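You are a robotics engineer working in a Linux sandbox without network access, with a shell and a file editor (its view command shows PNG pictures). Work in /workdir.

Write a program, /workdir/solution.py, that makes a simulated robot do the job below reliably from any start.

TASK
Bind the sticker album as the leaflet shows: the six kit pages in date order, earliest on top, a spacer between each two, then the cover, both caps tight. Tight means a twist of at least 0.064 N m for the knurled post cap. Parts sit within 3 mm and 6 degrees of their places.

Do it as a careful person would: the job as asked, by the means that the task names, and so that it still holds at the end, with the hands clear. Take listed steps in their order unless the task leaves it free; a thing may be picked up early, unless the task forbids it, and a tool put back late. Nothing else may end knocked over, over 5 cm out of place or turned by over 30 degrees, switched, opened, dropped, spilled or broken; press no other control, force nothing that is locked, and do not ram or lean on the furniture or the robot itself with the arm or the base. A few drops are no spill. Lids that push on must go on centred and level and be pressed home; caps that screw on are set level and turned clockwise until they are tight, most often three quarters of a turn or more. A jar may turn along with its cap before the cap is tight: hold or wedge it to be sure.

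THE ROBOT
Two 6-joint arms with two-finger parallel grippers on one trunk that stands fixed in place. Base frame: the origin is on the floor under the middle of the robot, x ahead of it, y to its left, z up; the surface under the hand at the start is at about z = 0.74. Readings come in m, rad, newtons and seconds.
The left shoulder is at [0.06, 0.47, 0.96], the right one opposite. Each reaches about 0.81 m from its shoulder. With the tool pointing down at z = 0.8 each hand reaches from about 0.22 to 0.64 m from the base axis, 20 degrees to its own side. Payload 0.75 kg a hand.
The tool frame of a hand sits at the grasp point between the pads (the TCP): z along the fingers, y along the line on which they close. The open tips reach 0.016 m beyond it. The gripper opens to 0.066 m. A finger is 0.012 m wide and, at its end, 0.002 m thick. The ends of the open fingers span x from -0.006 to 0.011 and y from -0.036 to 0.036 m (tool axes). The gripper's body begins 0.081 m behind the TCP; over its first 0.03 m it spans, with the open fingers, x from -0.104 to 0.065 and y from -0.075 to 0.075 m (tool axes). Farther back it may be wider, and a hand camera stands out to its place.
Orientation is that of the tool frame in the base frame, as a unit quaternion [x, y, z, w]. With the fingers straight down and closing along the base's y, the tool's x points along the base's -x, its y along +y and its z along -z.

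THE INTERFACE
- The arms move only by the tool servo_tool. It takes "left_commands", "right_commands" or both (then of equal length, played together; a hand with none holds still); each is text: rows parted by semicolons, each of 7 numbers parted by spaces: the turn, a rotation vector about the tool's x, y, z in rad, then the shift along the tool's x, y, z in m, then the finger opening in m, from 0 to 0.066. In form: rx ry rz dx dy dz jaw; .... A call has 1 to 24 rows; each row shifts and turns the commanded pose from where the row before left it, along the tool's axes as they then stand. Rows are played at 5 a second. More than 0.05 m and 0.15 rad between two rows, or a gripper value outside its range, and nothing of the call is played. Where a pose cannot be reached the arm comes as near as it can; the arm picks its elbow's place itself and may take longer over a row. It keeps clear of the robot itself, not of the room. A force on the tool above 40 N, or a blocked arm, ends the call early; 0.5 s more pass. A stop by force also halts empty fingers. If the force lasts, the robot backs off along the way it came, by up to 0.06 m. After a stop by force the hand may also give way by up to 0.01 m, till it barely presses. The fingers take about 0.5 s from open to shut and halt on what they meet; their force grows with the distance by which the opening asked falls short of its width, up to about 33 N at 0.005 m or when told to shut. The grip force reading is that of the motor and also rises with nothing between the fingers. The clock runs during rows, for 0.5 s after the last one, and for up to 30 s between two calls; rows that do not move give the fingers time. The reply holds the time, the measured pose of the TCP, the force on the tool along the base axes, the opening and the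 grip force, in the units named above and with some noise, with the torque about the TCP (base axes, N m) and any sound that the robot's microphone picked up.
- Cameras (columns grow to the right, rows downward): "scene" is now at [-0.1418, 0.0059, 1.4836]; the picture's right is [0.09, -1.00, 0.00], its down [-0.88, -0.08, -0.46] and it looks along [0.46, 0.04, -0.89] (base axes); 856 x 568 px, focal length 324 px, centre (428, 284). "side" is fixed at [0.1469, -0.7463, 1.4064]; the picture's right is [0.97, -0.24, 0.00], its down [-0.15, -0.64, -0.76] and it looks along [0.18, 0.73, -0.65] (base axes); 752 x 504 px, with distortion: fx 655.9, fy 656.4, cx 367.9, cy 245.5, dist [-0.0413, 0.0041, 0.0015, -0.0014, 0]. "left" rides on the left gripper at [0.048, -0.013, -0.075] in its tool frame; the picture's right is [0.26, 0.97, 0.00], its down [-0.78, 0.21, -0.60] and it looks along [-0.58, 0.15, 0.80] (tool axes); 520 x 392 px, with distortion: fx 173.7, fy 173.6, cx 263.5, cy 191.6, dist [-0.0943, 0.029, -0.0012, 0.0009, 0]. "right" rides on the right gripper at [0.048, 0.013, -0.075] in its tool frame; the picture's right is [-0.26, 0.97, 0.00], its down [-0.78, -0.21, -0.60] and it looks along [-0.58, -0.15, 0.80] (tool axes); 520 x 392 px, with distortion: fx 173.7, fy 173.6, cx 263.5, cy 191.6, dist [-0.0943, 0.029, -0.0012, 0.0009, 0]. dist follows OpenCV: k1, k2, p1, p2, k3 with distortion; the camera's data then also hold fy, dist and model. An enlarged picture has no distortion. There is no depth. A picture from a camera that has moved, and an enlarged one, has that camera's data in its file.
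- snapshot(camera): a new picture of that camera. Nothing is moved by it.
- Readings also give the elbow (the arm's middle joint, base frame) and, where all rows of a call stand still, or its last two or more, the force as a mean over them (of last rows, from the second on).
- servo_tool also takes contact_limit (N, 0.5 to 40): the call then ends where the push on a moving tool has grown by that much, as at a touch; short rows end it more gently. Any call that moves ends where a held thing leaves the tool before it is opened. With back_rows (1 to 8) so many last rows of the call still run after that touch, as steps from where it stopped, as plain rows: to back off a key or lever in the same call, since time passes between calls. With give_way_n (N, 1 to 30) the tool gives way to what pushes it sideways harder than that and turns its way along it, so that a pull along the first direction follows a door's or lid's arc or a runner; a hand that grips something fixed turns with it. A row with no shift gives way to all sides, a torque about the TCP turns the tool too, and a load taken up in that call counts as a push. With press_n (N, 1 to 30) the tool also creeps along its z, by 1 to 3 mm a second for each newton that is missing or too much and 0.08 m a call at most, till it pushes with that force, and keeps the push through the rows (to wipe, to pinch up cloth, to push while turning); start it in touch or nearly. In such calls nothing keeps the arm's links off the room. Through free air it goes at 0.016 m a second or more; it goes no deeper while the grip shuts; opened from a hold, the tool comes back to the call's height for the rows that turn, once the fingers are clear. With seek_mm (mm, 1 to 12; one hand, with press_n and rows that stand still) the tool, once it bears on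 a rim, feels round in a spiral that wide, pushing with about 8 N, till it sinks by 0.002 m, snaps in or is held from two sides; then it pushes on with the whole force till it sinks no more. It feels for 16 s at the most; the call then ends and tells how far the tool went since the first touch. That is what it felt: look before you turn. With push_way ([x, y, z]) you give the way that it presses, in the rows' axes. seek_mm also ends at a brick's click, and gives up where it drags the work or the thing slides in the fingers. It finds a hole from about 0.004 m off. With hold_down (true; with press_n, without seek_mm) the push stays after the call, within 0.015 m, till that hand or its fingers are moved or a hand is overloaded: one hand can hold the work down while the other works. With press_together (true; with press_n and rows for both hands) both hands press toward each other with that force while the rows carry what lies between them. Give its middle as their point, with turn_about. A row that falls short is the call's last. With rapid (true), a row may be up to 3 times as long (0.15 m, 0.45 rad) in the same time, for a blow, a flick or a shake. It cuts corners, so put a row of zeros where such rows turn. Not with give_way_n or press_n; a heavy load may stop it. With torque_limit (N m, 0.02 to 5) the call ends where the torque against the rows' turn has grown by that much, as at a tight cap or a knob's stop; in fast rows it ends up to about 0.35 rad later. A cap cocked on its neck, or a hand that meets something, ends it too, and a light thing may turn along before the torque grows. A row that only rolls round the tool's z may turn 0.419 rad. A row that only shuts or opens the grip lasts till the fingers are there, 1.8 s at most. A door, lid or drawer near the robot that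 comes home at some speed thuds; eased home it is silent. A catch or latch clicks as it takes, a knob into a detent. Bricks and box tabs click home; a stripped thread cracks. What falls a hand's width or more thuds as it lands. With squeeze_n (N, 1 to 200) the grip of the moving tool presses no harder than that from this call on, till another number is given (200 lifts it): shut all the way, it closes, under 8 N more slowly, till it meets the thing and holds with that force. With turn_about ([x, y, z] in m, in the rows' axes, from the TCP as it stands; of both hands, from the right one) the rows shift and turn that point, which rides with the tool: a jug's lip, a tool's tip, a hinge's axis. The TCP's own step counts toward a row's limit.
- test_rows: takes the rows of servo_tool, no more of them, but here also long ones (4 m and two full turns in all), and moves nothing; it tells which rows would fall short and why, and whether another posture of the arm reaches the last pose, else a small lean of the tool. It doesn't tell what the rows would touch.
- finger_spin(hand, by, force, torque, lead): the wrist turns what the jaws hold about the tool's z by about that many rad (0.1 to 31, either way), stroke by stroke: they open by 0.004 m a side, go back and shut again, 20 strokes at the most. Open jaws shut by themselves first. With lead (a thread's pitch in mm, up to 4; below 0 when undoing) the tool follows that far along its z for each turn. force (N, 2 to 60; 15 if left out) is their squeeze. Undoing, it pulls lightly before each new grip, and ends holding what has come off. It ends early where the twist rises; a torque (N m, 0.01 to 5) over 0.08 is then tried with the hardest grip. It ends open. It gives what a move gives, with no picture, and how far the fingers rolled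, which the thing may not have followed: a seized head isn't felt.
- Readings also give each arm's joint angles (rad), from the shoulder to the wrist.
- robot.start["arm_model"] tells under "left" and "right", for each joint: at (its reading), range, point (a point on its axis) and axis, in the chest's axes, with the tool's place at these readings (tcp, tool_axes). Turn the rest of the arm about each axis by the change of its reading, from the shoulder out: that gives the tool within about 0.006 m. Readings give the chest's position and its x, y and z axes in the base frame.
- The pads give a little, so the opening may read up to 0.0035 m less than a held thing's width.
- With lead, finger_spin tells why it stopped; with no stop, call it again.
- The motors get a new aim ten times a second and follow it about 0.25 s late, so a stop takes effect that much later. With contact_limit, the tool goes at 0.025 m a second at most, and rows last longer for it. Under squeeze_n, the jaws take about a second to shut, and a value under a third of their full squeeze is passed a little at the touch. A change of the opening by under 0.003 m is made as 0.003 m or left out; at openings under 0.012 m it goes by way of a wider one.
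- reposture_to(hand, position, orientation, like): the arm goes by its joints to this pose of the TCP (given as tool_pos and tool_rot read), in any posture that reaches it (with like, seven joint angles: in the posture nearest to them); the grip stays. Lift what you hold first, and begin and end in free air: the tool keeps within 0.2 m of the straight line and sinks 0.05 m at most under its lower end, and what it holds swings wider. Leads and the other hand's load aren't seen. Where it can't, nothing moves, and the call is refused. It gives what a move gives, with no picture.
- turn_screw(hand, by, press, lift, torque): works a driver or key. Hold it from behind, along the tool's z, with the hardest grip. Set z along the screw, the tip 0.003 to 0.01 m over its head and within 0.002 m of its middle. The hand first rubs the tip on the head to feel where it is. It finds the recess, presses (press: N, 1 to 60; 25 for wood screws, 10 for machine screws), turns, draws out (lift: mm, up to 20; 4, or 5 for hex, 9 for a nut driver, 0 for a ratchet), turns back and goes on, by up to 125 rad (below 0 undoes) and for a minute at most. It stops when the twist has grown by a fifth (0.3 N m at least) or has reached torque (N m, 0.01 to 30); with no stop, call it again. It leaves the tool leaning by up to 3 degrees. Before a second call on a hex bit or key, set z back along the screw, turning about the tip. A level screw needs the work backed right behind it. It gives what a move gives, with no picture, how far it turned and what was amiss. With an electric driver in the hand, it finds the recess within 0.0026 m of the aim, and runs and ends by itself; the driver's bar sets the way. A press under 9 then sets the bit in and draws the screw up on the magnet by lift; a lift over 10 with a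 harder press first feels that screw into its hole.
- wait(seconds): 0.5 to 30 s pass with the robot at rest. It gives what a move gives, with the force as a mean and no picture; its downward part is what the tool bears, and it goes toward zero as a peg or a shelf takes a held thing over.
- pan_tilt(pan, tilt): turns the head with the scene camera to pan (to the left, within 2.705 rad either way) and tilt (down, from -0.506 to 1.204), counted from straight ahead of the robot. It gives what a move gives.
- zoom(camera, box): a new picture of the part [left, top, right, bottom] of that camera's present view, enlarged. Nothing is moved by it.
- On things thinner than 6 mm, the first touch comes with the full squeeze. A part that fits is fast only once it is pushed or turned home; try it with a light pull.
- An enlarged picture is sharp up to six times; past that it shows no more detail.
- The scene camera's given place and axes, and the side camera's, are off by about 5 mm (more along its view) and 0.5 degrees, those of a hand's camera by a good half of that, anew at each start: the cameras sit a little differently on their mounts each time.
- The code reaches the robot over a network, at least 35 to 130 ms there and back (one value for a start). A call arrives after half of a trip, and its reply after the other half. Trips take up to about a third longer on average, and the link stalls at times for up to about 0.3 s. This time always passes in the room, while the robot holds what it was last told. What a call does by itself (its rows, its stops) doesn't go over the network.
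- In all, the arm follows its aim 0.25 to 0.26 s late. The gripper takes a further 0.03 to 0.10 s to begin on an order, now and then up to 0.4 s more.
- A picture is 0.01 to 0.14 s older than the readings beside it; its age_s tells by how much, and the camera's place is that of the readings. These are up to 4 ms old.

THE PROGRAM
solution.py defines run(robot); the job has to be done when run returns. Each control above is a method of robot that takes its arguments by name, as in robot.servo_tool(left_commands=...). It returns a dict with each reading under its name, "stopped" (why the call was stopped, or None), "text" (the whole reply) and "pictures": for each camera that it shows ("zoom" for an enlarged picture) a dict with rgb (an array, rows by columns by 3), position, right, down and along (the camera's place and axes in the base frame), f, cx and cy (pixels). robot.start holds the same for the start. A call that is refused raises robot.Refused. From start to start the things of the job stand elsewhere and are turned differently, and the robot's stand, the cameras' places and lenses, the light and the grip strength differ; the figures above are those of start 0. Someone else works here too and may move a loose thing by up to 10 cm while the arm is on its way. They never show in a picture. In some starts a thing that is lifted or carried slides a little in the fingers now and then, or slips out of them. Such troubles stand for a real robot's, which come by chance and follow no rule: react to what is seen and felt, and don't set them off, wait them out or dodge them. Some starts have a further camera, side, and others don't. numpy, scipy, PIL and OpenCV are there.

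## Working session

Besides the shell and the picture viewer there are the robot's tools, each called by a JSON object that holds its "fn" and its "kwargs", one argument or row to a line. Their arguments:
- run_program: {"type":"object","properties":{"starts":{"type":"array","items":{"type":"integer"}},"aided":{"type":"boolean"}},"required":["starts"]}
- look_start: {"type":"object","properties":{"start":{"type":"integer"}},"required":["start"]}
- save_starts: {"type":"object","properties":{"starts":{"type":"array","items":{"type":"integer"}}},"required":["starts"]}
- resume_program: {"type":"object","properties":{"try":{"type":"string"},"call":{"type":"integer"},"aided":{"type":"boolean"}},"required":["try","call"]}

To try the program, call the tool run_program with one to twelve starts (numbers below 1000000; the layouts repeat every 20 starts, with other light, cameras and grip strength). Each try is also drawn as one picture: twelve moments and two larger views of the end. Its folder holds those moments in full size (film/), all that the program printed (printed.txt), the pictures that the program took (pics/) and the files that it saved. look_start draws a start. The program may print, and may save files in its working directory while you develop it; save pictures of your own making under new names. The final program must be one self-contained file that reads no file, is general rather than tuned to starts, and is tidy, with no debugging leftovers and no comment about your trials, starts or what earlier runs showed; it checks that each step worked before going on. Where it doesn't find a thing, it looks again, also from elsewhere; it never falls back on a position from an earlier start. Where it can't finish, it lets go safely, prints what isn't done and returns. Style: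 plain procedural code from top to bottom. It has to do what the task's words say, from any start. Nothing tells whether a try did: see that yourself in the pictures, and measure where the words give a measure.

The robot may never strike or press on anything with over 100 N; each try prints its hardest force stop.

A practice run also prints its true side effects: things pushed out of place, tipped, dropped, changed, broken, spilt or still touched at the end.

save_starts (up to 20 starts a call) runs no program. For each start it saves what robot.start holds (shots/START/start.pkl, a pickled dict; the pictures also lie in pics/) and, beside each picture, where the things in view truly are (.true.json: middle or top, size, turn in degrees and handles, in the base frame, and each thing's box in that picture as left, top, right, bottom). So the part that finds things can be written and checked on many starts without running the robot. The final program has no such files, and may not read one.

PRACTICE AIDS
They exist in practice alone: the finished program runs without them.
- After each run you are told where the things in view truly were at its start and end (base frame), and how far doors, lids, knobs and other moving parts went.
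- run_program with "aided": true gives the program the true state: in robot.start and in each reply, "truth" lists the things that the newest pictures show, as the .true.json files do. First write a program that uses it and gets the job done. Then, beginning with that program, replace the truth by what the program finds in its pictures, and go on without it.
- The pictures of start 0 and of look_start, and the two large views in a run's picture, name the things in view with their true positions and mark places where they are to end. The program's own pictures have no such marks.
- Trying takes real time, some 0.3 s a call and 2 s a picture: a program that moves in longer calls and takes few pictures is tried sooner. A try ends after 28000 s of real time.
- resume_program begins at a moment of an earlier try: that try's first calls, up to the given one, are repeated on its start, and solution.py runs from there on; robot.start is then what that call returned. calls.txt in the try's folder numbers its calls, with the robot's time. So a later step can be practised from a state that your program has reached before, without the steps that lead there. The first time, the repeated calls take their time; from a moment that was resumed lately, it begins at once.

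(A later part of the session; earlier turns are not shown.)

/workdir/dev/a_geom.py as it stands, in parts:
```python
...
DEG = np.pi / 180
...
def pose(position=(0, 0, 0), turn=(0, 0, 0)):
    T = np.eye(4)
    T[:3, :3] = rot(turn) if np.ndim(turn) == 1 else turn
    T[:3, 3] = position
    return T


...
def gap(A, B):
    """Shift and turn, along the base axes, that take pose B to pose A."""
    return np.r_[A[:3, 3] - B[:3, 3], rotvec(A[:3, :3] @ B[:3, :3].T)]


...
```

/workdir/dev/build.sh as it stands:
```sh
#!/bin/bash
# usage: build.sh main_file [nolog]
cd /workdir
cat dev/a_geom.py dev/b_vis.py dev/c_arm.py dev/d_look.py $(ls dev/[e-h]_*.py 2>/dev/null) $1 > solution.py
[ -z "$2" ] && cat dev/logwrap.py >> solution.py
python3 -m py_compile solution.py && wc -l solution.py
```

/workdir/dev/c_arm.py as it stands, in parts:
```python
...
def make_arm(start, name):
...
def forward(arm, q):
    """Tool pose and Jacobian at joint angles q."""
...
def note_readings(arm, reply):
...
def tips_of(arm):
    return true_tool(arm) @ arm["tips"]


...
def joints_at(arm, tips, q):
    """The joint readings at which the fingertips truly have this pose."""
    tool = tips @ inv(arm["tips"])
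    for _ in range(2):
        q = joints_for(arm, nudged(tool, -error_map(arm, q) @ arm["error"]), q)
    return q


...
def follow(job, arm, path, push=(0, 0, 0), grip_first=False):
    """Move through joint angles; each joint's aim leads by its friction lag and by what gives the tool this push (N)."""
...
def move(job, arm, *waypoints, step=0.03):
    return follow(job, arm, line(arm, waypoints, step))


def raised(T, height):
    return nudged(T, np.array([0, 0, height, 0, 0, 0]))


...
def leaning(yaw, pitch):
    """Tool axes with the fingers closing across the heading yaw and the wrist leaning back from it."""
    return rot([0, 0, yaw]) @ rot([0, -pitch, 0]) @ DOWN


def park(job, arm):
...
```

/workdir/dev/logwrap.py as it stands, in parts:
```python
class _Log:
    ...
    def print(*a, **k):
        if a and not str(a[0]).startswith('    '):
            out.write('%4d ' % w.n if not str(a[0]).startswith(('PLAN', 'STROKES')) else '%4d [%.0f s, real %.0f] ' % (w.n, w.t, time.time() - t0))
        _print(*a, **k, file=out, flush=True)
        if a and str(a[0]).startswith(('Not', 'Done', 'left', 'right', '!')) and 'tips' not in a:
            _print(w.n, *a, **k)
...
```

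View /workdir/tmp/a.png

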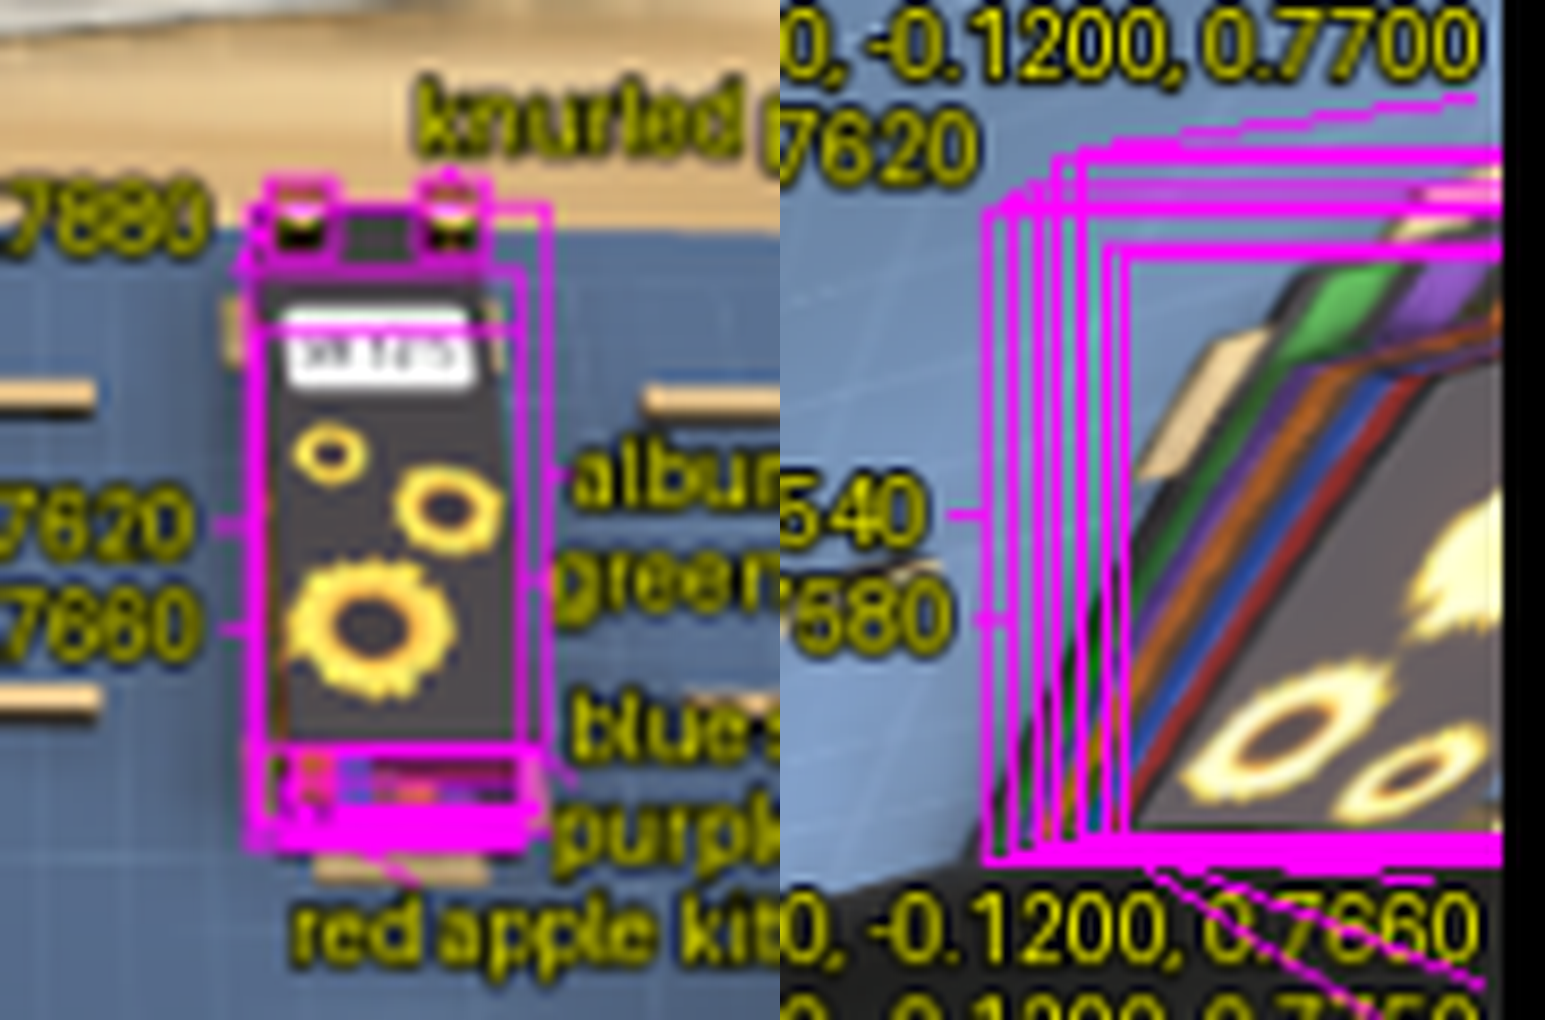

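```bash
cd /workdir; cat dev/tr.py; awk '$1>=500' runs/022_start6/debug.txt | grep -v "  look" | cut -c1-140 | head -150
```

```text
"""tr.py RUN lo hi [words]: truth changes of the back cover and the caps in the air"""
import pickle,sys
st,L=pickle.load(open('/workdir/runs/%s/log.pkl'%sys.argv[1],'rb'))
last=None; words=sys.argv[4:] or ['back','cap']
for n,name,kw,r in L:
    t=[(x['name'][:12],x['centre'],x['yaw'],x['tilt']) for x in (r.get('truth') or []) if any(w in x['name'] for w in words) and not('cap' in x['name'] and x['centre'][2]<0.77)]
    if t and t!=last and int(sys.argv[2])<=n<=int(sys.argv[3]): print(n,name[:5],str(t).replace("'","").replace('knurled post','cap').replace('album back c','back')); last=t
 500   grip 0.95 [ 0.   0.  -0.   0.  -0.1 -0. ]
 500   lined True [-1.   0.6 -0.8  0.2 -0.  -0. ]
 501   lined False [-0.1  0.4  0.9  0.1 -0.1 -0.1]
 503   grip 0.92 [-0.   0.   0.   0.   0.1 -0. ]
 503   lined True [-0.6  0.5  0.8  0.2 -0.  -0.2]
 506   grip 0.89 [-0.  -0.  -0.  -0.2  0.   0. ]
 506 TAP cap 0 0 0.0055 [ 0.2  0.4 34.9  0.1 -0.  -0.3] [-0.1  0.5 35.1  0.1 -0.  -0.2] [ 0.8 -0.4  4.2]
 510   cap 0.92 [-0.14  0.48 35.13  0.    0.08  0.  ]
 510 [635 s, real 1222] STROKES right pitch 16 from 95 to -20 worst 0.4
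 517   open [-0.9 -0.5 -1.  -0.3  0.6  0.2] [-5.2 -6.2  0. ] [ 0.1  -0.03 -0.01] 29.0
 519   open [-0.4 -1.3 -0.6  0.3  0.3 -0.2] [-5.5 -4.2  0.3] [ 0.03 -0.06  0.02] 29.0
 520   shut [ 1.1 -1.9 -0.2  0.1  0.1 -0.3] [-5.8 -4.1  0.2] [ 0.08  0.   -0.07] 15.0
 521   turned [-0.5 -2.1  0.4  0.1  0.3 -0.2] [ 1.5 -0.8  5.5] [ 0.08 -0.05  0.03] 15.0
 522 stroke 0.32 turns [0.] [-0.25 -1.06  0.  ]
 523   open [ 0.5 -0.6 -0.7  0.2  0.2 -0.4] [-6.9 -4.4  0.7] [ 0.01 -0.08  0.01] 29.7
 525   shut [ 2.3  0.3  0.3 -0.2 -0.1  0.1] [-6.2 -3.7  0.9] [ 0.08 -0.09 -0.06] 15.0
 526   turned [-1.5  0.1  0.7  0.4  0.6 -0.1] [3.3 1.7 3.9] [ 0.22 -0.15  0.04] 14.7
 527 stroke 0.64 turns [-0.01  0.  ] [-1.03 -1.01  0.  ]
 528   open [ 0.8  0.1  0.3 -0.2 -0.1 -0.2] [-6.2 -3.1  0.7] [ 0.   -0.09  0.  ] 29.7
 529   shut [ 1.1  0.2  0.6  0.1 -0.  -0.1] [-5.1 -3.3  0.8] [-0.03 -0.1   0.01] 15.0
 530   turned [-0.4 -1.4  1.   0.1  0.3 -0.1] [2.7 0.  4. ] [ 0.19 -0.09  0.05] 15.0
 531 stroke 0.96 turns [0.   0.01] [-1.21 -1.7   0.  ]
 532   open [ 0.2 -0.7 -0.8 -0.1  0.1  0.2] [-6.1 -4.4 -0.3] [ 0.02 -0.09 -0.03] 30.0
 534   shut [ 0.7  1.  -0.7 -0.   0.1  0.3] [-1.6 -0.9  1.9] [-0.13  0.1   0.01] 14.7
 535   turned [-1.1  1.2  1.1  0.3  0.1 -0.1] [4.5 2.9 4.3] [ 0.28 -0.12  0.08] 14.7
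 536 stroke 1.28 turns [0.01 0.04] [-1.76 -1.1   0.  ]
 537   open [ 0.  -0.4 -0.8  0.1  0.1 -0.1] [-4.4 -2.3  0.3] [ 0.02 -0.07 -0.02] 29.7
 538   shut [ 0.6 -0.8 -0.7  0.1 -0.1  0.1] [-6.5 -3.9  0.7] [ 0.09 -0.04 -0.08] 15.0
 539   turned [-0.3 -0.1  0.8  0.2  0.3 -0.1] [3.3 2.4 4.5] [ 0.28 -0.21  0.06] 15.0
 540 stroke 1.60 turns [0.03 0.01] [-1.89 -1.15  0.  ]
 541   open [ 0.3 -0.4 -0.9  0.   0.1 -0.4] [-7.5 -4.   0.1] [ 0.04 -0.09 -0.06] 30.0
 543   shut [ 0.9 -0.3 -0.6 -0.   0.   0.3] [-2.7 -1.3  0.9] [-0.05 -0.02 -0.04] 14.7
 544   turned [-0.4  0.3  0.8  0.5  0.4 -0. ] [3.8 1.4 3.4] [ 0.17 -0.17  0.07] 14.7
 545 stroke 1.92 turns [0.   0.02] [-2.09 -1.    0.  ]
 546   open [ 0.2  0.4 -1.2  0.1  0.1  0.1] [-5.8 -4.1  0.7] [ 0.   -0.12  0.01] 29.7
 547   shut [ 0.3  0.7 -0.9 -0.1  0.1  0.4] [-6.4 -4.2  0.9] [ 0.12 -0.06 -0.03] 15.0
 548   turned [-0.1 -0.5  0.8  0.1  0.3 -0.3] [4.  1.9 4.2] [ 0.28 -0.13  0.03] 15.0
 549 stroke 2.24 turns [ 0.02 -0.02] [-2.12 -1.25  0.  ]
 550   open [-0.9 -0.2 -0.7 -0.1  0.1  0.2] [-6.1 -3.9  0.5] [ 0.02 -0.1  -0.01] 30.0
 552   shut [ 0.4  1.6 -0.4  0.   0.3  0.5] [-5.7 -3.2  0.2] [-0.06  0.04  0.  ] 14.7
 553   turned [-0.3  0.6  0.9  0.3  0.5 -0.1] [3.  1.6 3.9] [ 0.21 -0.15  0.01] 14.7
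 554 stroke 2.56 turns [-0.01 -0.03] [-2.28 -0.93  0.  ]
 555   open [ 0.1  0.2 -0.3  0.   0.1  0.1] [-5.8 -4.4  0.7] [ 0.   -0.09 -0.01] 29.7
 556   shut [ 0.3  0.3 -0.2  0.   0.1  0.3] [-4.2 -2.4 -0.1] [-0.01  0.04 -0.03] 15.0
 557   turned [ 0.  -0.3  0.8  0.4  0.4 -0. ] [5.  2.2 2.2] [ 0.29 -0.25  0.03] 15.0
 558 stroke 2.88 turns [-0.03 -0.01] [-2.26 -1.07  0.  ]
 559   open [ 0.1  0.3 -1.8  0.1  0.1  0.1] [-3.8 -1.5  0.3] [-0.02 -0.01 -0.01] 30.0
 561   shut [ 1.   1.  -1.8  0.   0.   0.2] [-0.6 -1.3  2.9] [-0.12  0.06 -0.01] 14.7
 562   turned [-0.6  0.5  1.3  0.3  0.5  0.1] [3.6 2.3 3.5] [ 0.28 -0.12  0.04] 14.7
 563 stroke 3.19 turns [-0.01  0.  ] [-2.56 -0.83  0.  ]
 564   open [-0.7  0.3 -0.5 -0.3 -0.3  0.1] [-6.9 -4.3  0.1] [ 0.01 -0.1   0.  ] 29.7
 565   shut [-0.   0.4 -0.8 -0.2 -0.1  0.4] [-0.5 -1.2  1.4] [-0.09  0.15  0.07] 15.0
 566   turned [-0.1 -0.6  0.4  0.1  0.3 -0.2] [4.  2.2 3.8] [ 0.28 -0.21  0.04] 15.0
 567 stroke 3.51 turns [0. 0.] [-2.63 -1.14  0.  ]
 568   open [ 0.3 -0.5 -0.6  0.   0.   0.2] [-6.9 -4.1  0.7] [ 0.02 -0.09  0.01] 30.0
 570   shut [ 1.8  0.8 -0.7 -0.1 -0.1  0.6] [-5.4 -4.2  0.4] [ 0.11 -0.08 -0.01] 14.7
 571   turned [ 0.8 -0.1  1.4  0.4  0.2 -0. ] [5.  1.8 4.2] [ 0.32 -0.15  0.05] 14.7
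 572 stroke 3.83 turns [0.   0.01] [-2.22 -1.18  0.  ]
 573   open [-0.6 -0.1 -4.6 -0.1  0.5  0.1] [ 4.3  4.9 -2.4] [-0.07  0.05 -0.04] 29.7
 574   shut [-0.9 -0.9 -5.2  0.   0.3  0.2] [ 5.   5.2 -0.7] [-0.02  0.11 -0.02] 14.5
 575   turned [-0.7  0.1  0.3  0.2  0.4 -0.3] [4.8 2.1 2.6] [ 0.25 -0.17  0.04] 14.5
 576 stroke 3.96 turns [0.01 0.  ] [-2.22 -1.18  0.  ]
 577   open [-0.2  0.6 -3.  -0.   0.2  0. ] [ 4.5  4.3 -2. ] [-0.09  0.02  0.  ] 30.5
 579   shut [ 1.3  2.8 -3.5  0.1  0.4 -0.1] [ 4.6  3.9 -0.9] [-0.01  0.01  0.01] 15.0
 580   turned [-1.5  2.   0.8  0.4  0.4  0.4] [3.7 2.6 3.8] [ 0.29 -0.21  0.09] 15.0
 581 stroke 4.04 turns [0.   0.05] [-2.22 -1.18  0.  ]
 582   open [-0.7 -0.1 -3.3 -0.   0.2  0. ] [ 5.1  4.3 -1.8] [-0.07  0.05  0.01] 30.0
 583   shut [-1.1  0.5 -2.5  0.2  0.1  0.3] [4.7 4.6 0.9] [-0.03  0.01 -0.02] 15.0
 584   turned [-2.6  1.8  0.   0.3  0.3  0.8] [2.9 1.  4.1] [ 0.15 -0.1   0.19] 14.5
 585 stroke 4.12 turns [0.05 0.15] [-2.22 -1.18  0.  ]
 586   open [-1.6 -0.1 -2.   0.1  0.   0.1] [ 4.4  4.4 -1.3] [-0.05  0.01 -0.02] 29.5
 588   cap 0.70 [-0.26  0.97 31.5  -0.33  0.2  -0.  ]
 589 [793 s, real 2170] STROKES right pitch 4 from 95 to -55 worst 0.8
 596   open [-1.   1.  -0.9  0.4  0.   0.4] [-2.8 -3.   0.5] [ 0.07 -0.1   0.02] 29.5
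 598   open [-2.4  0.8 -1.5  0.1  0.2 -0.2] [-5.8 -3.6 -0.6] [ 0.04 -0.08  0.  ] 29.5
 599   shut [-0.1  0.3 -0.8  0.3  0.  -0.1] [-2.4 -1.2 -0.1] [-0.07 -0.01  0.05] 15.0
 600   turned [-1.7  2.  -1.1  0.8  0.8 -0.3] [-2.2 -6.5  4. ] [ 0.11 -0.11  0.02] 15.0
 601 stroke 0.42 turns [0.] [-0.85  0.98  0.  ]
 602   open [-1.1  0.7  0.1 -0.1  0.4 -0. ] [-4.8 -3.3 -0.1] [ 0.03 -0.13 -0.02] 30.0
 604   shut [0.7 0.3 0.  0.  0.3 0.1] [ 0.  -0.1  2.2] [-0.1   0.11  0.05] 15.0
 605   turned [-0.1  0.9 -0.6  0.9  0.6 -0.2] [-2.8 -6.7  4.2] [ 0.15 -0.13 -0.01] 15.0
 606 stroke 0.83 turns [ 0.01 -0.01] [-0.89  1.44  0.  ]
 607   open [-1.   0.   0.7  0.1  0.1  0.5] [-6.1 -3.6  0.3] [ 0.03 -0.07  0.02] 30.0
 608   shut [ 0.6 -0.9  0.5  0.1  0.1  0.5] [-5.  -4.4  1. ] [0.04 0.   0.  ] 14.5
 609   turned [ 0.1 -0.  -0.4  0.9  0.5 -0.3] [-1.2 -7.2  4.8] [ 0.15 -0.09  0.02] 14.5
 610 stroke 1.25 turns [-0.03  0.  ] [-0.84  1.44  0.  ]
 611   open [-0.7 -0.8  0.6 -0.   0.1 -0.1] [-5.7 -2.9 -0.1] [ 0.04 -0.09  0.  ] 29.5
 613   shut [ 0.9 -1.3  0.8  0.   0.2  0.1] [-5.  -4.   0.5] [ 0.06  0.   -0.03] 15.0
 614   turned [ 0.6 -0.1 -0.3  0.9  0.8 -0.1] [-2.9 -7.1  4.5] [ 0.08 -0.1   0.04] 15.0
 615 stroke 1.67 turns [0.   0.02] [-0.54  1.38  0.  ]
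 616   open [ 0.1 -0.1  0.5 -0.  -0.   0.1] [-5.7 -4.2 -0.5] [ 0.02 -0.09 -0.04] 30.0
 617   shut [ 0.5 -0.7  0.5  0.1  0.1  0.1] [-3.2 -3.9  0.6] [ 0.   -0.18 -0.04] 15.0
 618   turned [-0.1  0.1 -0.5  0.7  1.  -0.1] [-2.6 -7.1  3.3] [ 0.1  -0.16  0.05] 15.0
 619 stroke 2.08 turns [0.02 0.03] [-0.57  1.41  0.  ]
 620   open [ 0.2  0.6  1.3  0.1 -0.1  0.1] [-5.2 -3.9  0.6] [ 0.03 -0.1   0.03] 30.0
 622   shut [0.6 0.5 1.  0.  0.3 0.3] [-5.4 -3.8  1.3] [ 0.01 -0.11  0.01] 14.7
 623   turned [-0.3  0.8 -0.5  0.8  0.8 -0.2] [-2.6 -7.1  4. ] [ 0.14 -0.17  0.01] 14.7
 624 stroke 2.50 turns [ 0.03 -0.01] [-0.7  1.8  0. ]
 625   open [0.4 0.1 0.8 0.  0.3 0.2] [-6.3 -3.5  0.5] [ 0.06 -0.06 -0.03] 29.7
 626   shut [0.7 0.1 0.8 0.  0.3 0.2] [ 0.2 -1.2  3. ] [-0.14  0.18  0.02] 15.0
 627   turned [-0.5  0.2 -0.1  0.9  0.6 -0.1] [-0.8 -6.   2.6] [ 0.12 -0.1  -0.01] 15.0
 628 stroke 2.92 turns [-0.01 -0.03] [-0.93  1.92  0.  ]
 629   open [-1.  -0.4  2.4 -0.   0.2  0.2] [-5.8 -3.8  0.4] [ 0.02 -0.07 -0.02] 30.0
 631   shut [ 0.9 -1.3  2.4  0.1  0.1  0.1] [-1.9 -2.   0.6] [-0.07  0.12  0.01] 14.7
 632   turned [ 0.1 -1.  -0.1  0.8  0.5  0.3] [ 0.2 -5.8  2.6] [ 0.03 -0.28  0.08] 14.7
 633 stroke 3.33 turns [-0.03  0.06] [-0.9  1.4  0. ]
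 634   open [-0.3 -1.3  1.5 -0.   0.2  0.1] [-6.2 -3.8  0.2] [ 0.   -0.1   0.01] 29.7
 635   shut [ 0.5 -0.5  2.   0.1  0.2  0.1] [-1.5 -0.2  4.3] [-0.1   0.16  0.  ] 14.7
 636   turned [-0.8  0.4 -0.3  1.   0.6 -0. ] [-1.2 -5.7  3. ] [ 0.14 -0.13 -0.03] 14.7
 637 stroke 3.75 turns [ 0.06 -0.05] [-1.28  1.61  0.  ]
 638   open [-1.6 -1.   1.3 -0.2  0.4  0.2] [ 5.1  4.7 -2.5] [-0.08  0.01  0.02] 29.7
 640   shut [-0.5 -2.1  2.1 -0.2  0.5  0.3] [-1.  -0.5 -0.3] [ 0.11 -0.12  0.02] 15.0
 641   turned [ 1.   0.  -0.5  0.9  0.5  0.1] [-1.1 -6.2  3. ] [ 0.1  -0.15  0.06] 15.0
 642 stroke 3.96 turns [-0.05  0.04] [-0.8   1.63  0.  ]
 643   open [-1.1  0.9  1.7 -0.2  0.2  0.2] [ 5.8  4.2 -1. ] [-0.09  0.04 -0.01] 30.0
 644   shut [-0.9  0.4  1.9  0.   0.5  0.5] [4.2 3.6 0.5] [-0.05  0.05 -0.06] 14.7
 645   turned [-1.8  2.   0.1  1.1  0.6  0.8] [-1.6 -4.1  3.2] [ 0.03 -0.11  0.16] 14.5
 646 stroke 4.04 turns [0.04 0.14] [-0.8   1.63  0.  ]
 647   open [-1.9  0.4  1.5  0.1  0.2  0.2] [ 5.7  5.3 -1.2] [-0.02  0.09  0.03] 29.5
 649   shut [-2.2 -0.4  2.3 -0.   0.2  0.2] [0.  1.6 0.4] [ 0.12 -0.14 -0.04] 15.0
 650   turned [-2.2  3.4 -0.1  1.1  0.6  0.6] [-1.3 -4.5  3.5] [ 0.05 -0.1   0.08] 14.5
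 651 stroke 4.12 turns [0.14 0.06] [-0.8   1.63  0.  ]
 652   open [-0.5  0.9  0.8  0.   0.3 -0. ] [ 6.7  4.3 -2.5] [-0.04  0.08 -0.01] 30.2
 654   cap 0.68 [ 0.17  0.17 31.87 -0.06  0.05 -0.  ]
 655 Done: the album is bound.
END sim 942 real 2966
```

```bash
cd /workdir; python3 dev/tr.py 022_start6 460 660 cap back | cut -c1-200; python3 dev/an11.py 022_start6 right 526 546
```

```text
460 snaps [(cap, [0.516, -0.094, 0.82], 45.0, 1), (back, [0.44, -0.114, 0.769], -90.0, 0)]
461 zoom [(cap, [0.517, -0.095, 0.82], 45.0, 1), (back, [0.44, -0.114, 0.769], -90.0, 0)]
462 servo [(cap, [0.517, -0.095, 0.806], 45.0, 1), (back, [0.44, -0.114, 0.769], -90.0, 0)]
465 servo [(cap, [0.518, -0.095, 0.803], 44.0, 0), (back, [0.44, -0.114, 0.769], -90.0, 0)]
466 snaps [(cap, [0.518, -0.095, 0.802], 44.0, 0), (back, [0.44, -0.114, 0.769], -90.0, 0)]
468 servo [(cap, [0.518, -0.095, 0.791], 44.0, 0), (back, [0.44, -0.114, 0.769], -90.0, 0)]
471 servo [(cap, [0.519, -0.095, 0.791], 44.0, 0), (back, [0.44, -0.114, 0.769], -90.0, 0)]
482 servo [(cap, [0.519, -0.095, 0.791], 44.0, 0), (cap, [0.283, -0.147, 0.775], 90.0, 1), (back, [0.44, -0.114, 0.769], -90.0, 0)]
484 zoom [(cap, [0.519, -0.095, 0.791], 44.0, 0), (cap, [0.283, -0.147, 0.776], 90.0, 0), (back, [0.44, -0.114, 0.769], -90.0, 0)]
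485 servo [(cap, [0.519, -0.095, 0.791], 44.0, 0), (cap, [0.516, -0.135, 0.817], 15.0, 1), (back, [0.44, -0.114, 0.769], -90.0, 0)]
486 snaps [(cap, [0.519, -0.095, 0.791], 44.0, 0), (cap, [0.517, -0.134, 0.817], 15.0, 1), (back, [0.44, -0.114, 0.769], -90.0, 0)]
488 servo [(cap, [0.519, -0.095, 0.791], 44.0, 0), (cap, [0.517, -0.132, 0.806], 15.0, 1), (back, [0.44, -0.114, 0.769], -90.0, 0)]
491 servo [(cap, [0.519, -0.095, 0.791], 44.0, 0), (cap, [0.518, -0.134, 0.802], 15.0, 0), (back, [0.44, -0.114, 0.769], -90.0, 0)]
492 servo [(cap, [0.519, -0.095, 0.791], 44.0, 0), (cap, [0.519, -0.134, 0.8], 15.0, 0), (back, [0.44, -0.114, 0.769], -90.0, 0)]
493 servo [(cap, [0.519, -0.095, 0.791], 44.0, 0), (cap, [0.517, -0.133, 0.8], 15.0, 0), (back, [0.44, -0.114, 0.769], -90.0, 0)]
494 servo [(cap, [0.519, -0.095, 0.791], 44.0, 0), (cap, [0.518, -0.133, 0.801], 15.0, 0), (back, [0.44, -0.114, 0.769], -90.0, 0)]
496 zoom [(cap, [0.519, -0.095, 0.791], 44.0, 0), (cap, [0.517, -0.133, 0.801], 15.0, 0), (back, [0.44, -0.114, 0.769], -90.0, 0)]
497 servo [(cap, [0.519, -0.095, 0.791], 44.0, 0), (cap, [0.518, -0.134, 0.801], 15.0, 0), (back, [0.44, -0.114, 0.769], -90.0, 0)]
498 servo [(cap, [0.519, -0.095, 0.791], 44.0, 0), (cap, [0.518, -0.132, 0.801], 15.0, 0), (back, [0.44, -0.114, 0.769], -90.0, 0)]
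500 zoom [(cap, [0.519, -0.095, 0.791], 44.0, 0), (cap, [0.518, -0.132, 0.8], 15.0, 0), (back, [0.44, -0.114, 0.769], -90.0, 0)]
501 servo [(cap, [0.519, -0.095, 0.791], 44.0, 0), (cap, [0.518, -0.133, 0.802], 15.0, 0), (back, [0.44, -0.114, 0.769], -90.0, 0)]
504 servo [(cap, [0.519, -0.094, 0.791], 44.0, 0), (cap, [0.519, -0.132, 0.791], 15.0, 0), (back, [0.44, -0.114, 0.769], -90.0, 0)]
520 servo [(cap, [0.519, -0.095, 0.791], 44.0, 0), (cap, [0.519, -0.133, 0.791], 15.0, 0), (back, [0.44, -0.114, 0.769], -90.0, 0)]
521 servo [(cap, [0.518, -0.097, 0.792], -76.0, 2), (cap, [0.518, -0.135, 0.791], 15.0, 2), (back, [0.439, -0.115, 0.77], -90.0, 2)]
522 servo [(cap, [0.518, -0.096, 0.791], -76.0, 1), (cap, [0.518, -0.134, 0.791], 15.0, 1), (back, [0.439, -0.115, 0.769], -90.0, 1)]
523 servo [(cap, [0.518, -0.096, 0.791], -77.0, 0), (cap, [0.518, -0.134, 0.791], 15.0, 0), (back, [0.439, -0.115, 0.769], -90.0, 0)]
525 servo [(cap, [0.519, -0.096, 0.791], -77.0, 0), (cap, [0.519, -0.134, 0.791], 15.0, 0), (back, [0.44, -0.114, 0.769], -90.0, 0)]
526 servo [(cap, [0.518, -0.097, 0.792], -178.0, 2), (cap, [0.518, -0.135, 0.791], 15.0, 2), (back, [0.439, -0.115, 0.77], -90.0, 2)]
527 servo [(cap, [0.518, -0.097, 0.791], -178.0, 1), (cap, [0.518, -0.135, 0.791], 15.0, 1), (back, [0.439, -0.115, 0.769], -90.0, 1)]
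528 servo [(cap, [0.518, -0.096, 0.791], -178.0, 0), (cap, [0.518, -0.134, 0.791], 15.0, 0), (back, [0.439, -0.115, 0.769], -90.0, 0)]
530 servo [(cap, [0.517, -0.098, 0.792], 63.0, 2), (cap, [0.517, -0.136, 0.791], 15.0, 2), (back, [0.438, -0.116, 0.77], -90.0, 2)]
532 servo [(cap, [0.517, -0.097, 0.79], 63.0, 0), (cap, [0.517, -0.135, 0.791], 15.0, 0), (back, [0.438, -0.115, 0.769], -90.0, 0)]
535 servo [(cap, [0.517, -0.098, 0.792], -45.0, 2), (cap, [0.517, -0.136, 0.791], 15.0, 2), (back, [0.438, -0.116, 0.77], -90.0, 2)]
536 servo [(cap, [0.517, -0.098, 0.791], -45.0, 2), (cap, [0.517, -0.136, 0.791], 15.0, 2), (back, [0.438, -0.116, 0.77], -90.0, 2)]
537 servo [(cap, [0.517, -0.097, 0.79], -45.0, 0), (cap, [0.517, -0.135, 0.791], 15.0, 0), (back, [0.438, -0.115, 0.769], -90.0, 0)]
539 servo [(cap, [0.516, -0.098, 0.791], -162.0, 1), (cap, [0.516, -0.136, 0.791], 15.0, 2), (back, [0.437, -0.116, 0.77], -90.0, 2)]
540 servo [(cap, [0.516, -0.098, 0.791], -162.0, 1), (cap, [0.516, -0.136, 0.791], 15.0, 1), (back, [0.437, -0.116, 0.77], -90.0, 1)]
541 servo [(cap, [0.516, -0.097, 0.79], -162.0, 0), (cap, [0.516, -0.135, 0.791], 15.0, 0), (back, [0.437, -0.116, 0.769], -90.0, 0)]
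543 servo [(cap, [0.517, -0.097, 0.79], -162.0, 0), (cap, [0.517, -0.135, 0.791], 15.0, 0), (back, [0.438, -0.116, 0.769], -90.0, 0)]
544 servo [(cap, [0.516, -0.098, 0.791], 93.0, 1), (cap, [0.516, -0.136, 0.791], 15.0, 1), (back, [0.437, -0.116, 0.769], -90.0, 1)]
545 servo [(cap, [0.516, -0.098, 0.79], 93.0, 1), (cap, [0.516, -0.136, 0.791], 15.0, 1), (back, [0.437, -0.116, 0.769], -90.0, 1)]
546 servo [(cap, [0.516, -0.097, 0.79], 93.0, 0), (cap, [0.516, -0.135, 0.791], 15.0, 0), (back, [0.437, -0.116, 0.769], -90.0, 0)]
548 servo [(cap, [0.515, -0.099, 0.79], -24.0, 1), (cap, [0.515, -0.137, 0.791], 15.0, 1), (back, [0.436, -0.117, 0.769], -90.0, 1)]
550 servo [(cap, [0.515, -0.098, 0.789], -24.0, 0), (cap, [0.515, -0.136, 0.791], 15.0, 0), (back, [0.436, -0.117, 0.769], -90.0, 0)]
553 servo [(cap, [0.515, -0.1, 0.79], -134.0, 2), (cap, [0.515, -0.138, 0.791], 14.0, 2), (back, [0.436, -0.117, 0.77], -90.0, 2)]
554 servo [(cap, [0.515, -0.099, 0.79], -134.0, 2), (cap, [0.515, -0.138, 0.791], 14.0, 2), (back, [0.436, -0.117, 0.77], -90.0, 2)]
555 servo [(cap, [0.515, -0.098, 0.789], -134.0, 0), (cap, [0.515, -0.136, 0.791], 14.0, 0), (back, [0.436, -0.117, 0.769], -90.0, 0)]
557 servo [(cap, [0.514, -0.1, 0.79], 110.0, 1), (cap, [0.514, -0.138, 0.791], 14.0, 1), (back, [0.435, -0.118, 0.77], -90.0, 1)]
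559 servo [(cap, [0.514, -0.099, 0.789], 110.0, 0), (cap, [0.514, -0.137, 0.791], 14.0, 0), (back, [0.435, -0.117, 0.769], -90.0, 0)]
561 servo [(cap, [0.515, -0.099, 0.789], 109.0, 0), (cap, [0.515, -0.137, 0.791], 14.0, 0), (back, [0.436, -0.117, 0.769], -91.0, 0)]
562 servo [(cap, [0.514, -0.1, 0.79], 3.0, 1), (cap, [0.514, -0.138, 0.791], 14.0, 1), (back, [0.435, -0.118, 0.77], -90.0, 1)]
563 servo [(cap, [0.514, -0.1, 0.79], 3.0, 1), (cap, [0.514, -0.138, 0.791], 14.0, 1), (back, [0.435, -0.118, 0.769], -90.0, 1)]
564 servo [(cap, [0.514, -0.099, 0.789], 3.0, 0), (cap, [0.514, -0.137, 0.791], 14.0, 0), (back, [0.435, -0.117, 0.769], -90.0, 0)]
566 servo [(cap, [0.513, -0.101, 0.789], -113.0, 1), (cap, [0.512, -0.139, 0.791], 14.0, 1), (back, [0.434, -0.119, 0.769], -91.0, 1)]
567 servo [(cap, [0.513, -0.1, 0.788], -113.0, 0), (cap, [0.512, -0.138, 0.791], 14.0, 0), (back, [0.434, -0.118, 0.769], -91.0, 0)]
570 servo [(cap, [0.514, -0.1, 0.788], -113.0, 0), (cap, [0.513, -0.138, 0.791], 14.0, 0), (back, [0.435, -0.118, 0.769], -91.0, 0)]
571 servo [(cap, [0.512, -0.101, 0.789], 136.0, 1), (cap, [0.512, -0.14, 0.791], 14.0, 2), (back, [0.433, -0.119, 0.77], -91.0, 2)]
572 servo [(cap, [0.512, -0.101, 0.789], 135.0, 1), (cap, [0.512, -0.139, 0.791], 14.0, 1), (back, [0.433, -0.119, 0.77], -91.0, 1)]
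573 servo [(cap, [0.512, -0.1, 0.788], 135.0, 0), (cap, [0.512, -0.138, 0.791], 14.0, 0), (back, [0.433, -0.119, 0.769], -91.0, 0)]
575 servo [(cap, [0.512, -0.102, 0.788], 91.0, 0), (cap, [0.511, -0.14, 0.791], 14.0, 0), (back, [0.432, -0.119, 0.769], -91.0, 0)]
576 servo [(cap, [0.512, -0.101, 0.788], 91.0, 0), (cap, [0.511, -0.139, 0.791], 14.0, 0), (back, [0.432, -0.119, 0.769], -91.0, 0)]
579 servo [(cap, [0.512, -0.1, 0.788], 91.0, 0), (cap, [0.512, -0.138, 0.791], 15.0, 0), (back, [0.433, -0.119, 0.769], -90.0, 0)]
580 servo [(cap, [0.511, -0.103, 0.789], 61.0, 1), (cap, [0.51, -0.141, 0.791], 14.0, 1), (back, [0.432, -0.12, 0.769], -91.0, 1)]
581 servo [(cap, [0.511, -0.103, 0.789], 60.0, 1), (cap, [0.51, -0.141, 0.791], 14.0, 1), (back, [0.432, -0.12, 0.769], -91.0, 1)]
582 servo [(cap, [0.511, -0.102, 0.788], 60.0, 0), (cap, [0.51, -0.14, 0.791], 14.0, 0), (back, [0.432, -0.12, 0.769], -91.0, 0)]
583 servo [(cap, [0.511, -0.102, 0.789], 60.0, 1), (cap, [0.51, -0.14, 0.791], 14.0, 1), (back, [0.432, -0.12, 0.769], -91.0, 1)]
584 servo [(cap, [0.51, -0.103, 0.789], 50.0, 1), (cap, [0.51, -0.141, 0.791], 14.0, 1), (back, [0.431, -0.12, 0.769], -91.0, 1)]
586 servo [(cap, [0.511, -0.102, 0.788], 50.0, 0), (cap, [0.51, -0.14, 0.791], 14.0, 0), (back, [0.431, -0.12, 0.769], -91.0, 0)]
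599 servo [(cap, [0.51, -0.103, 0.788], 50.0, 0), (cap, [0.509, -0.141, 0.792], 14.0, 0), (back, [0.43, -0.121, 0.769], -91.0, 0)]
600 servo [(cap, [0.509, -0.102, 0.788], 50.0, 0), (cap, [0.509, -0.14, 0.791], -135.0, 0), (back, [0.43, -0.12, 0.769], -91.0, 0)]
601 servo [(cap, [0.509, -0.102, 0.789], 50.0, 1), (cap, [0.508, -0.14, 0.792], -135.0, 1), (back, [0.43, -0.12, 0.77], -91.0, 1)]
602 servo [(cap, [0.509, -0.102, 0.788], 50.0, 0), (cap, [0.509, -0.14, 0.791], -135.0, 0), (back, [0.43, -0.12, 0.769], -91.0, 0)]
605 servo [(cap, [0.509, -0.102, 0.788], 50.0, 0), (cap, [0.509, -0.14, 0.79], 74.0, 0), (back, [0.43, -0.12, 0.769], -91.0, 0)]
606 servo [(cap, [0.509, -0.102, 0.788], 50.0, 0), (cap, [0.509, -0.14, 0.79], 74.0, 0), (back, [0.43, -0.119, 0.769], -91.0, 0)]
607 servo [(cap, [0.509, -0.102, 0.788], 50.0, 0), (cap, [0.509, -0.14, 0.79], 74.0, 0), (back, [0.43, -0.12, 0.769], -91.0, 0)]
608 servo [(cap, [0.509, -0.103, 0.788], 50.0, 0), (cap, [0.509, -0.141, 0.79], 74.0, 0), (back, [0.43, -0.12, 0.769], -91.0, 0)]
609 servo [(cap, [0.509, -0.102, 0.788], 50.0, 0), (cap, [0.508, -0.14, 0.79], -78.0, 0), (back, [0.43, -0.12, 0.769], -91.0, 0)]
610 servo [(cap, [0.509, -0.102, 0.788], 50.0, 0), (cap, [0.508, -0.14, 0.79], -78.0, 0), (back, [0.43, -0.119, 0.769], -91.0, 0)]
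611 servo [(cap, [0.509, -0.102, 0.788], 50.0, 0), (cap, [0.508, -0.14, 0.79], -78.0, 0), (back, [0.43, -0.12, 0.769], -91.0, 0)]
613 servo [(cap, [0.509, -0.103, 0.788], 50.0, 0), (cap, [0.508, -0.141, 0.79], -78.0, 0), (back, [0.43, -0.12, 0.769], -91.0, 0)]
614 servo [(cap, [0.509, -0.102, 0.788], 50.0, 0), (cap, [0.508, -0.14, 0.79], 134.0, 0), (back, [0.429, -0.119, 0.769], -91.0, 0)]
615 servo [(cap, [0.509, -0.102, 0.788], 50.0, 0), (cap, [0.508, -0.14, 0.79], 133.0, 0), (back, [0.429, -0.119, 0.769], -91.0, 0)]
617 servo [(cap, [0.509, -0.102, 0.788], 50.0, 0), (cap, [0.508, -0.14, 0.79], 133.0, 0), (back, [0.429, -0.12, 0.769], -91.0, 0)]
618 servo [(cap, [0.509, -0.102, 0.788], 50.0, 0), (cap, [0.508, -0.14, 0.789], -18.0, 0), (back, [0.429, -0.119, 0.769], -91.0, 0)]
622 servo [(cap, [0.509, -0.102, 0.788], 50.0, 0), (cap, [0.508, -0.14, 0.789], -18.0, 0), (back, [0.429, -0.12, 0.769], -91.0, 0)]
623 servo [(cap, [0.508, -0.102, 0.788], 50.0, 0), (cap, [0.508, -0.14, 0.789], -169.0, 0), (back, [0.429, -0.119, 0.769], -91.0, 0)]
626 servo [(cap, [0.509, -0.102, 0.788], 50.0, 0), (cap, [0.508, -0.14, 0.789], -169.0, 0), (back, [0.429, -0.119, 0.769], -91.0, 0)]
627 servo [(cap, [0.508, -0.102, 0.788], 50.0, 0), (cap, [0.508, -0.14, 0.789], 42.0, 0), (back, [0.429, -0.119, 0.769], -91.0, 0)]
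631 servo [(cap, [0.509, -0.103, 0.788], 50.0, 0), (cap, [0.508, -0.141, 0.789], 42.0, 0), (back, [0.429, -0.12, 0.769], -91.0, 0)]
632 servo [(cap, [0.508, -0.102, 0.788], 50.0, 0), (cap, [0.507, -0.14, 0.788], -108.0, 0), (back, [0.428, -0.12, 0.769], -91.0, 0)]
633 servo [(cap, [0.508, -0.102, 0.788], 50.0, 0), (cap, [0.507, -0.14, 0.788], -109.0, 0), (back, [0.428, -0.119, 0.769], -91.0, 0)]
635 servo [(cap, [0.508, -0.102, 0.788], 50.0, 0), (cap, [0.507, -0.14, 0.788], -108.0, 0), (back, [0.429, -0.12, 0.769], -91.0, 0)]
636 servo [(cap, [0.508, -0.102, 0.788], 50.0, 0), (cap, [0.507, -0.14, 0.788], 101.0, 0), (back, [0.428, -0.119, 0.769], -91.0, 0)]
640 servo [(cap, [0.508, -0.103, 0.788], 50.0, 0), (cap, [0.507, -0.141, 0.788], 101.0, 0), (back, [0.428, -0.12, 0.769], -91.0, 0)]
641 servo [(cap, [0.508, -0.102, 0.788], 50.0, 0), (cap, [0.507, -0.14, 0.788], 26.0, 0), (back, [0.428, -0.119, 0.769], -91.0, 0)]
644 servo [(cap, [0.508, -0.102, 0.788], 50.0, 0), (cap, [0.508, -0.14, 0.788], 26.0, 0), (back, [0.429, -0.12, 0.769], -91.0, 0)]
645 servo [(cap, [0.508, -0.102, 0.788], 50.0, 0), (cap, [0.507, -0.14, 0.788], 14.0, 0), (back, [0.428, -0.12, 0.769], -91.0, 0)]
649 servo [(cap, [0.508, -0.103, 0.788], 50.0, 0), (cap, [0.507, -0.141, 0.788], 14.0, 0), (back, [0.428, -0.12, 0.769], -91.0, 0)]
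650 servo [(cap, [0.508, -0.102, 0.788], 50.0, 0), (cap, [0.507, -0.14, 0.788], 14.0, 0), (back, [0.428, -0.12, 0.769], -91.0, 0)]
657 servo [(cap, [0.508, -0.102, 0.788], 50.0, 0), (cap, [0.507, -0.14, 0.788], 14.0, 0)]
526 17 | dcmd  168   23  -17 -542   56 2384 | dq  164    3  -16 -530   31 2367 | q-cmd   -2   -9    2    4  -13  -10 | ik-q   1   0   1  -0   1   0 | p-cmd   1.6   2.1   4.1 
527  1 | dcmd   -0   -7   -5   -7  -14    0 | dq    2    7   -8   -4    7    5 | q-cmd    0    5   -1    7    8   -5 | ik-q   1  -1   0  -2  -0   3 | p-cmd  -2.7  -0.2  -3.0 
528 17 | dcmd -168  -24   37  551  -49 -2387 | dq -164  -19   40  534  -49 -2368 | q-cmd    5   10    2  -10    8   14 | ik-q   1   0  -1   0   1  -1 | p-cmd  -4.5  -1.0  -7.2 
529  1 | dcmd    0    0    0    0    0    0 | dq   -2    0   -2    5    2   -5 | q-cmd    3   10    0   -5   10    9 | ik-q   1   0   0   0  -0  -1 | p-cmd  -4.2  -1.0  -6.9 
530 17 | dcmd  171   25  -20 -549   56 2395 | dq  166    7  -17 -548   33 2380 | q-cmd   -2   -8    4   -5  -13   -6 | ik-q   0   0  -1  -0   2  -2 | p-cmd   3.0   0.9   4.5 
531  1 | dcmd   -0   -7   -5   -7  -14    0 | dq    2    5  -11   -1   11    2 | q-cmd    0    4   -2    1   12   -4 | ik-q  -1  -0   2   0  -3   0 | p-cmd  -1.3  -1.8  -2.3 
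532 17 | dcmd -171  -19   27  557  -44 -2398 | dq -168  -12   35  549  -47 -2389 | q-cmd    3   10    5   -7    9    5 | ik-q   1   1  -3   0   3  -0 | p-cmd  -4.9  -1.8  -8.3 
534  1 | dcmd    0    0    0    0    0    0 | dq   -1    4   -5    4    3   -4 | q-cmd    2   14    0   -3   12    1 | ik-q   1  -2   3  -1  -2   1 | p-cmd  -4.7  -1.6  -8.4 
535 17 | dcmd  166   18   -2 -547   40 2390 | dq  165   -2   -5 -548   17 2386 | q-cmd    1   -6   -3   -4  -12   -3 | ik-q   1   0   1  -1  -0  -1 | p-cmd   2.1   3.5   4.4 
536  1 | dcmd   -1   -7   -5   -7  -12   -1 | dq    2    5   -7    0    6   -2 | q-cmd    4    7   -5    3    7   -4 | ik-q  -0  -1   2  -1  -1   2 | p-cmd  -2.1   1.1  -2.2 
537 17 | dcmd -167  -16   19  557  -35 -2392 | dq -167  -14   29  548  -35 -2380 | q-cmd    4    9    5   -6    7    8 | ik-q  -0   1   3   1  -1  -0 | p-cmd  -5.0  -1.8  -8.5 
538  1 | dcmd    0    0    0    0    0    0 | dq   -2    2    0    0    0   -2 | q-cmd    2   11    5   -6    7    6 | ik-q   1  -2   4  -0  -4  -3 | p-cmd  -4.5  -2.2  -8.4 
539 17 | dcmd  173   24  -15 -554   54 2402 | dq  171   10  -28 -550   38 2387 | q-cmd   -0   -3   -7   -2   -9   -9 | ik-q  -0  -1   4  -0  -1   1 | p-cmd   3.0   2.1   3.8 
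540  1 | dcmd   -0   -7   -3   -7  -15    0 | dq    0    2   -3    0    4    2 | q-cmd   -0    6   -8    5   10   -7 | ik-q  -0   0   1   1   1  -0 | p-cmd  -1.1  -0.6  -1.9 
541 17 | dcmd -173  -17   17  560  -39 -2402 | dq -169  -10   30  550  -42 -2382 | q-cmd    4   13    5   -6    7   13 | ik-q  -1  -2   2   0  -2  -1 | p-cmd  -4.7  -1.9  -8.9 
543  1 | dcmd    0    0    0    0    0    0 | dq    0    0   -2    0    2  -11 | q-cmd    4   13    3   -6    9    2 | ik-q  -1  -1   1   1  -0  -1 | p-cmd  -4.6  -1.8  -8.8 
544 17 | dcmd  172   20   -7 -551   46 2399 | dq  165    5  -16 -541   27 2385 | q-cmd   -3   -2   -6    5  -10  -12 | ik-q   1  -3   5  -1  -3   0 | p-cmd   2.9   2.5   3.6 
545  1 | dcmd   -0   -7   -5   -7  -12    0 | dq    2    5   -9   -4    9    3 | q-cmd   -1   10  -10    7   11   -9 | ik-q   1  -2   3  -0  -2  -0 | p-cmd  -1.3  -0.2  -3.0 
546 17 | dcmd -171  -15   17  559  -38 -2401 | dq -167  -10   28  547  -40 -2386 | q-cmd    3   15    1   -5    9    6 | ik-q   0  -0   0   1   1   1 | p-cmd  -4.7  -1.2  -9.4 
```

```bash
cd /workdir; cat > dev/exp13.py <<'EOF'

def repost(job, arm, q):
    lag = (arm["lag"] * (1 + np.outer([-1, 1], arm["way"])) / 2).sum(0)
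    aim = forward(arm, q - lag)[0]
    reply = job["robot"].reposture_to(hand=arm["name"], position=aim[:3, 3].tolist(),
                                      orientation=Rotation.from_matrix(aim[:3, :3]).as_quat().tolist(), like=np.insert(q - lag, 2, 0).tolist())
    arm["aim"] = aim
    note_readings(arm, reply)
    return reply


def run(robot):
    np.set_printoptions(suppress=True, precision=1, linewidth=200)
    start = robot.start
    job = {"robot": robot, "arms": [make_arm(start, name) for name in ("left", "right")], "bound": {}, "parts": {}, "risers": []}
    for arm in job["arms"]:
        park(job, arm)
    arm = job["arms"][0]
    for x in (0.618, 0.58):
        tips = pose((x, 0.036, 0.815), leaning(0, 48 * DEG))
        move(job, arm, raised(tips, 0.03))
        q = joints_at(arm, tips, arm["q"])
        print("!d", 0.6058 * np.cos(q[2] / 2), q)
        sinking = q - joints_at(arm, raised(tips, 0.010), q)
        for mode in ("A", "big", "repost", "zeros", "opp", "slow", "elbow") if x > 0.6 else ("A", "repost"):
            way = np.where(abs(sinking) > 0.002, np.sign(sinking), [1, 1, -1, 1, -1, 1])
            way[2] = 1 if mode == "opp" else -1
            back = sinking + way * [0.010, 0.012, 0.014, 0.020, 0.020, 0.020]
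            if mode == "elbow":
                back = back + np.r_[0, 0.03, -0.06, 0, 0, 0]
            Q, P = [], []
            for k in range(9):
                if mode == "repost":
                    follow(job, arm, [q - back] * 2)
                    arm["way"] = np.sign(back)
                    try:
                        r = repost(job, arm, q)
                    except robot.Refused as e:
                        print("!", e)
                        break
                else:
                    shares = {"big": (2, 2, 1.5, 1, 0.5, 0), "zeros": (1, 1, 0.66, 0.33, 0, 0, 0, 0), "slow": (1, 1, .85, .7, .55, .4, .25, .12, 0)}.get(mode, (1, 1, 0.66, 0.33, 0))
                    follow(job, arm, [q - back * s for s in shares])
                Q.append((arm["q"] - q) * 1e3)
                P.append(gap(tips_of(arm), tips)[:3] * 1e3)
            if Q:
                print("!", mode, "q", np.mean(Q, 0), "sd", np.std(Q, 0), "p", np.mean(P, 0), "sd", np.std(P, 0).round(2).tolist(), np.array(Q)[:, 2].round())
EOF
dev/build.sh dev/exp13.py
```

```text
1520 solution.py
```

{"fn": "run_program", "kwargs": {
  "starts": [18],
  "aided": true
}}

```text
start 18: the program ran to its end; ended at 11 s after 5 calls; force stops 0; side effects: none; picture: runs/023_start18/film.png
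truly, at the start (base frame, m): green winter kit page middle [0.541, 0.3, 0.759], turned -90.0 degrees; spacer strip middle [0.39, 0.38, 0.758], turned -90.0 degrees; purple moon kit page middle [0.541, -0.14, 0.759], turned -90.0 degrees; spacer strip middle [0.39, 0.29, 0.758], turned -90.0 degrees; orange pumpkin kit page middle [0.541, 0.124, 0.759], turned -90.0 degrees; spacer strip middle [0.39, 0.2, 0.758], turned -90.0 degrees; brown acorn kit page middle [0.541, 0.388, 0.759], turned -90.0 degrees; spacer strip middle [0.39, -0.13, 0.758], turned -90.0 degrees; blue school kit page middle [0.541, -0.228, 0.759], turned -90.0 degrees; spacer strip middle [0.39, -0.22, 0.758], turned -90.0 degrees; red apple kit page middle [0.541, 0.212, 0.759], turned -90.0 degrees; album front cover middle [0.547, -0.052, 0.757], turned -90.0 degrees; knurled post cap middle [0.385, 0.071, 0.756], turned 90.0 degrees; knurled post cap middle [0.385, 0.001, 0.756], turned 90.0 degrees; album board middle [0.49, 0.08, 0.748], turned -90.0 degrees; album back cover middle [0.54, 0.036, 0.769], turned -90.0 degrees
truly, at the end (base frame, m): green winter kit page middle [0.541, 0.3, 0.759], turned -90.0 degrees; spacer strip middle [0.39, 0.38, 0.758], turned -90.0 degrees; purple moon kit page middle [0.541, -0.14, 0.759], turned -90.0 degrees; spacer strip middle [0.39, 0.29, 0.758], turned -90.0 degrees; orange pumpkin kit page middle [0.541, 0.124, 0.759], turned -90.0 degrees; spacer strip middle [0.39, 0.2, 0.758], turned -90.0 degrees; brown acorn kit page middle [0.541, 0.388, 0.759], turned -90.0 degrees; spacer strip middle [0.39, -0.13, 0.758], turned -90.0 degrees; blue school kit page middle [0.541, -0.228, 0.759], turned -90.0 degrees; spacer strip middle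 [0.39, -0.22, 0.758], turned -90.0 degrees; red apple kit page middle [0.541, 0.212, 0.759], turned -90.0 degrees; album front cover middle [0.547, -0.052, 0.757], turned -90.0 degrees; knurled post cap middle [0.385, 0.071, 0.756], turned 90.0 degrees; knurled post cap middle [0.385, 0.001, 0.756], turned 90.0 degrees; album back cover middle [0.54, 0.036, 0.769], turned -90.0 degrees; album board middle [0.49, 0.08, 0.748], turned -90.0 degrees
Traceback (most recent call last):
  File "solution.py", line 1514, in run
    _run(w)
    ~~~~^^^
  File "solution.py", line 1452, in run
    print("!d", 0.6058 * np.cos(q[2] / 2), q)
    ~~~~~^^^^^^^^^^^^^^^^^^^^^^^^^^^^^^^^^^^^
  File "solution.py", line 1511, in print
    if a and str(a[0]).startswith(('Not', 'Done', 'left', 'right', '!')) and 'tips' not in a:
                                                                             ^^^^^^^^^^^^^^^
ValueError: The truth value of an array with more than one element is ambiguous. Use a.any() or a.all()
```

```bash
cd /workdir; sed -i "s/ and 'tips' not in a:/ and not any(isinstance(x, str) and x == 'tips' for x in a):/" dev/logwrap.py; dev/build.sh dev/exp13.py
```

```text
1520 solution.py
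```

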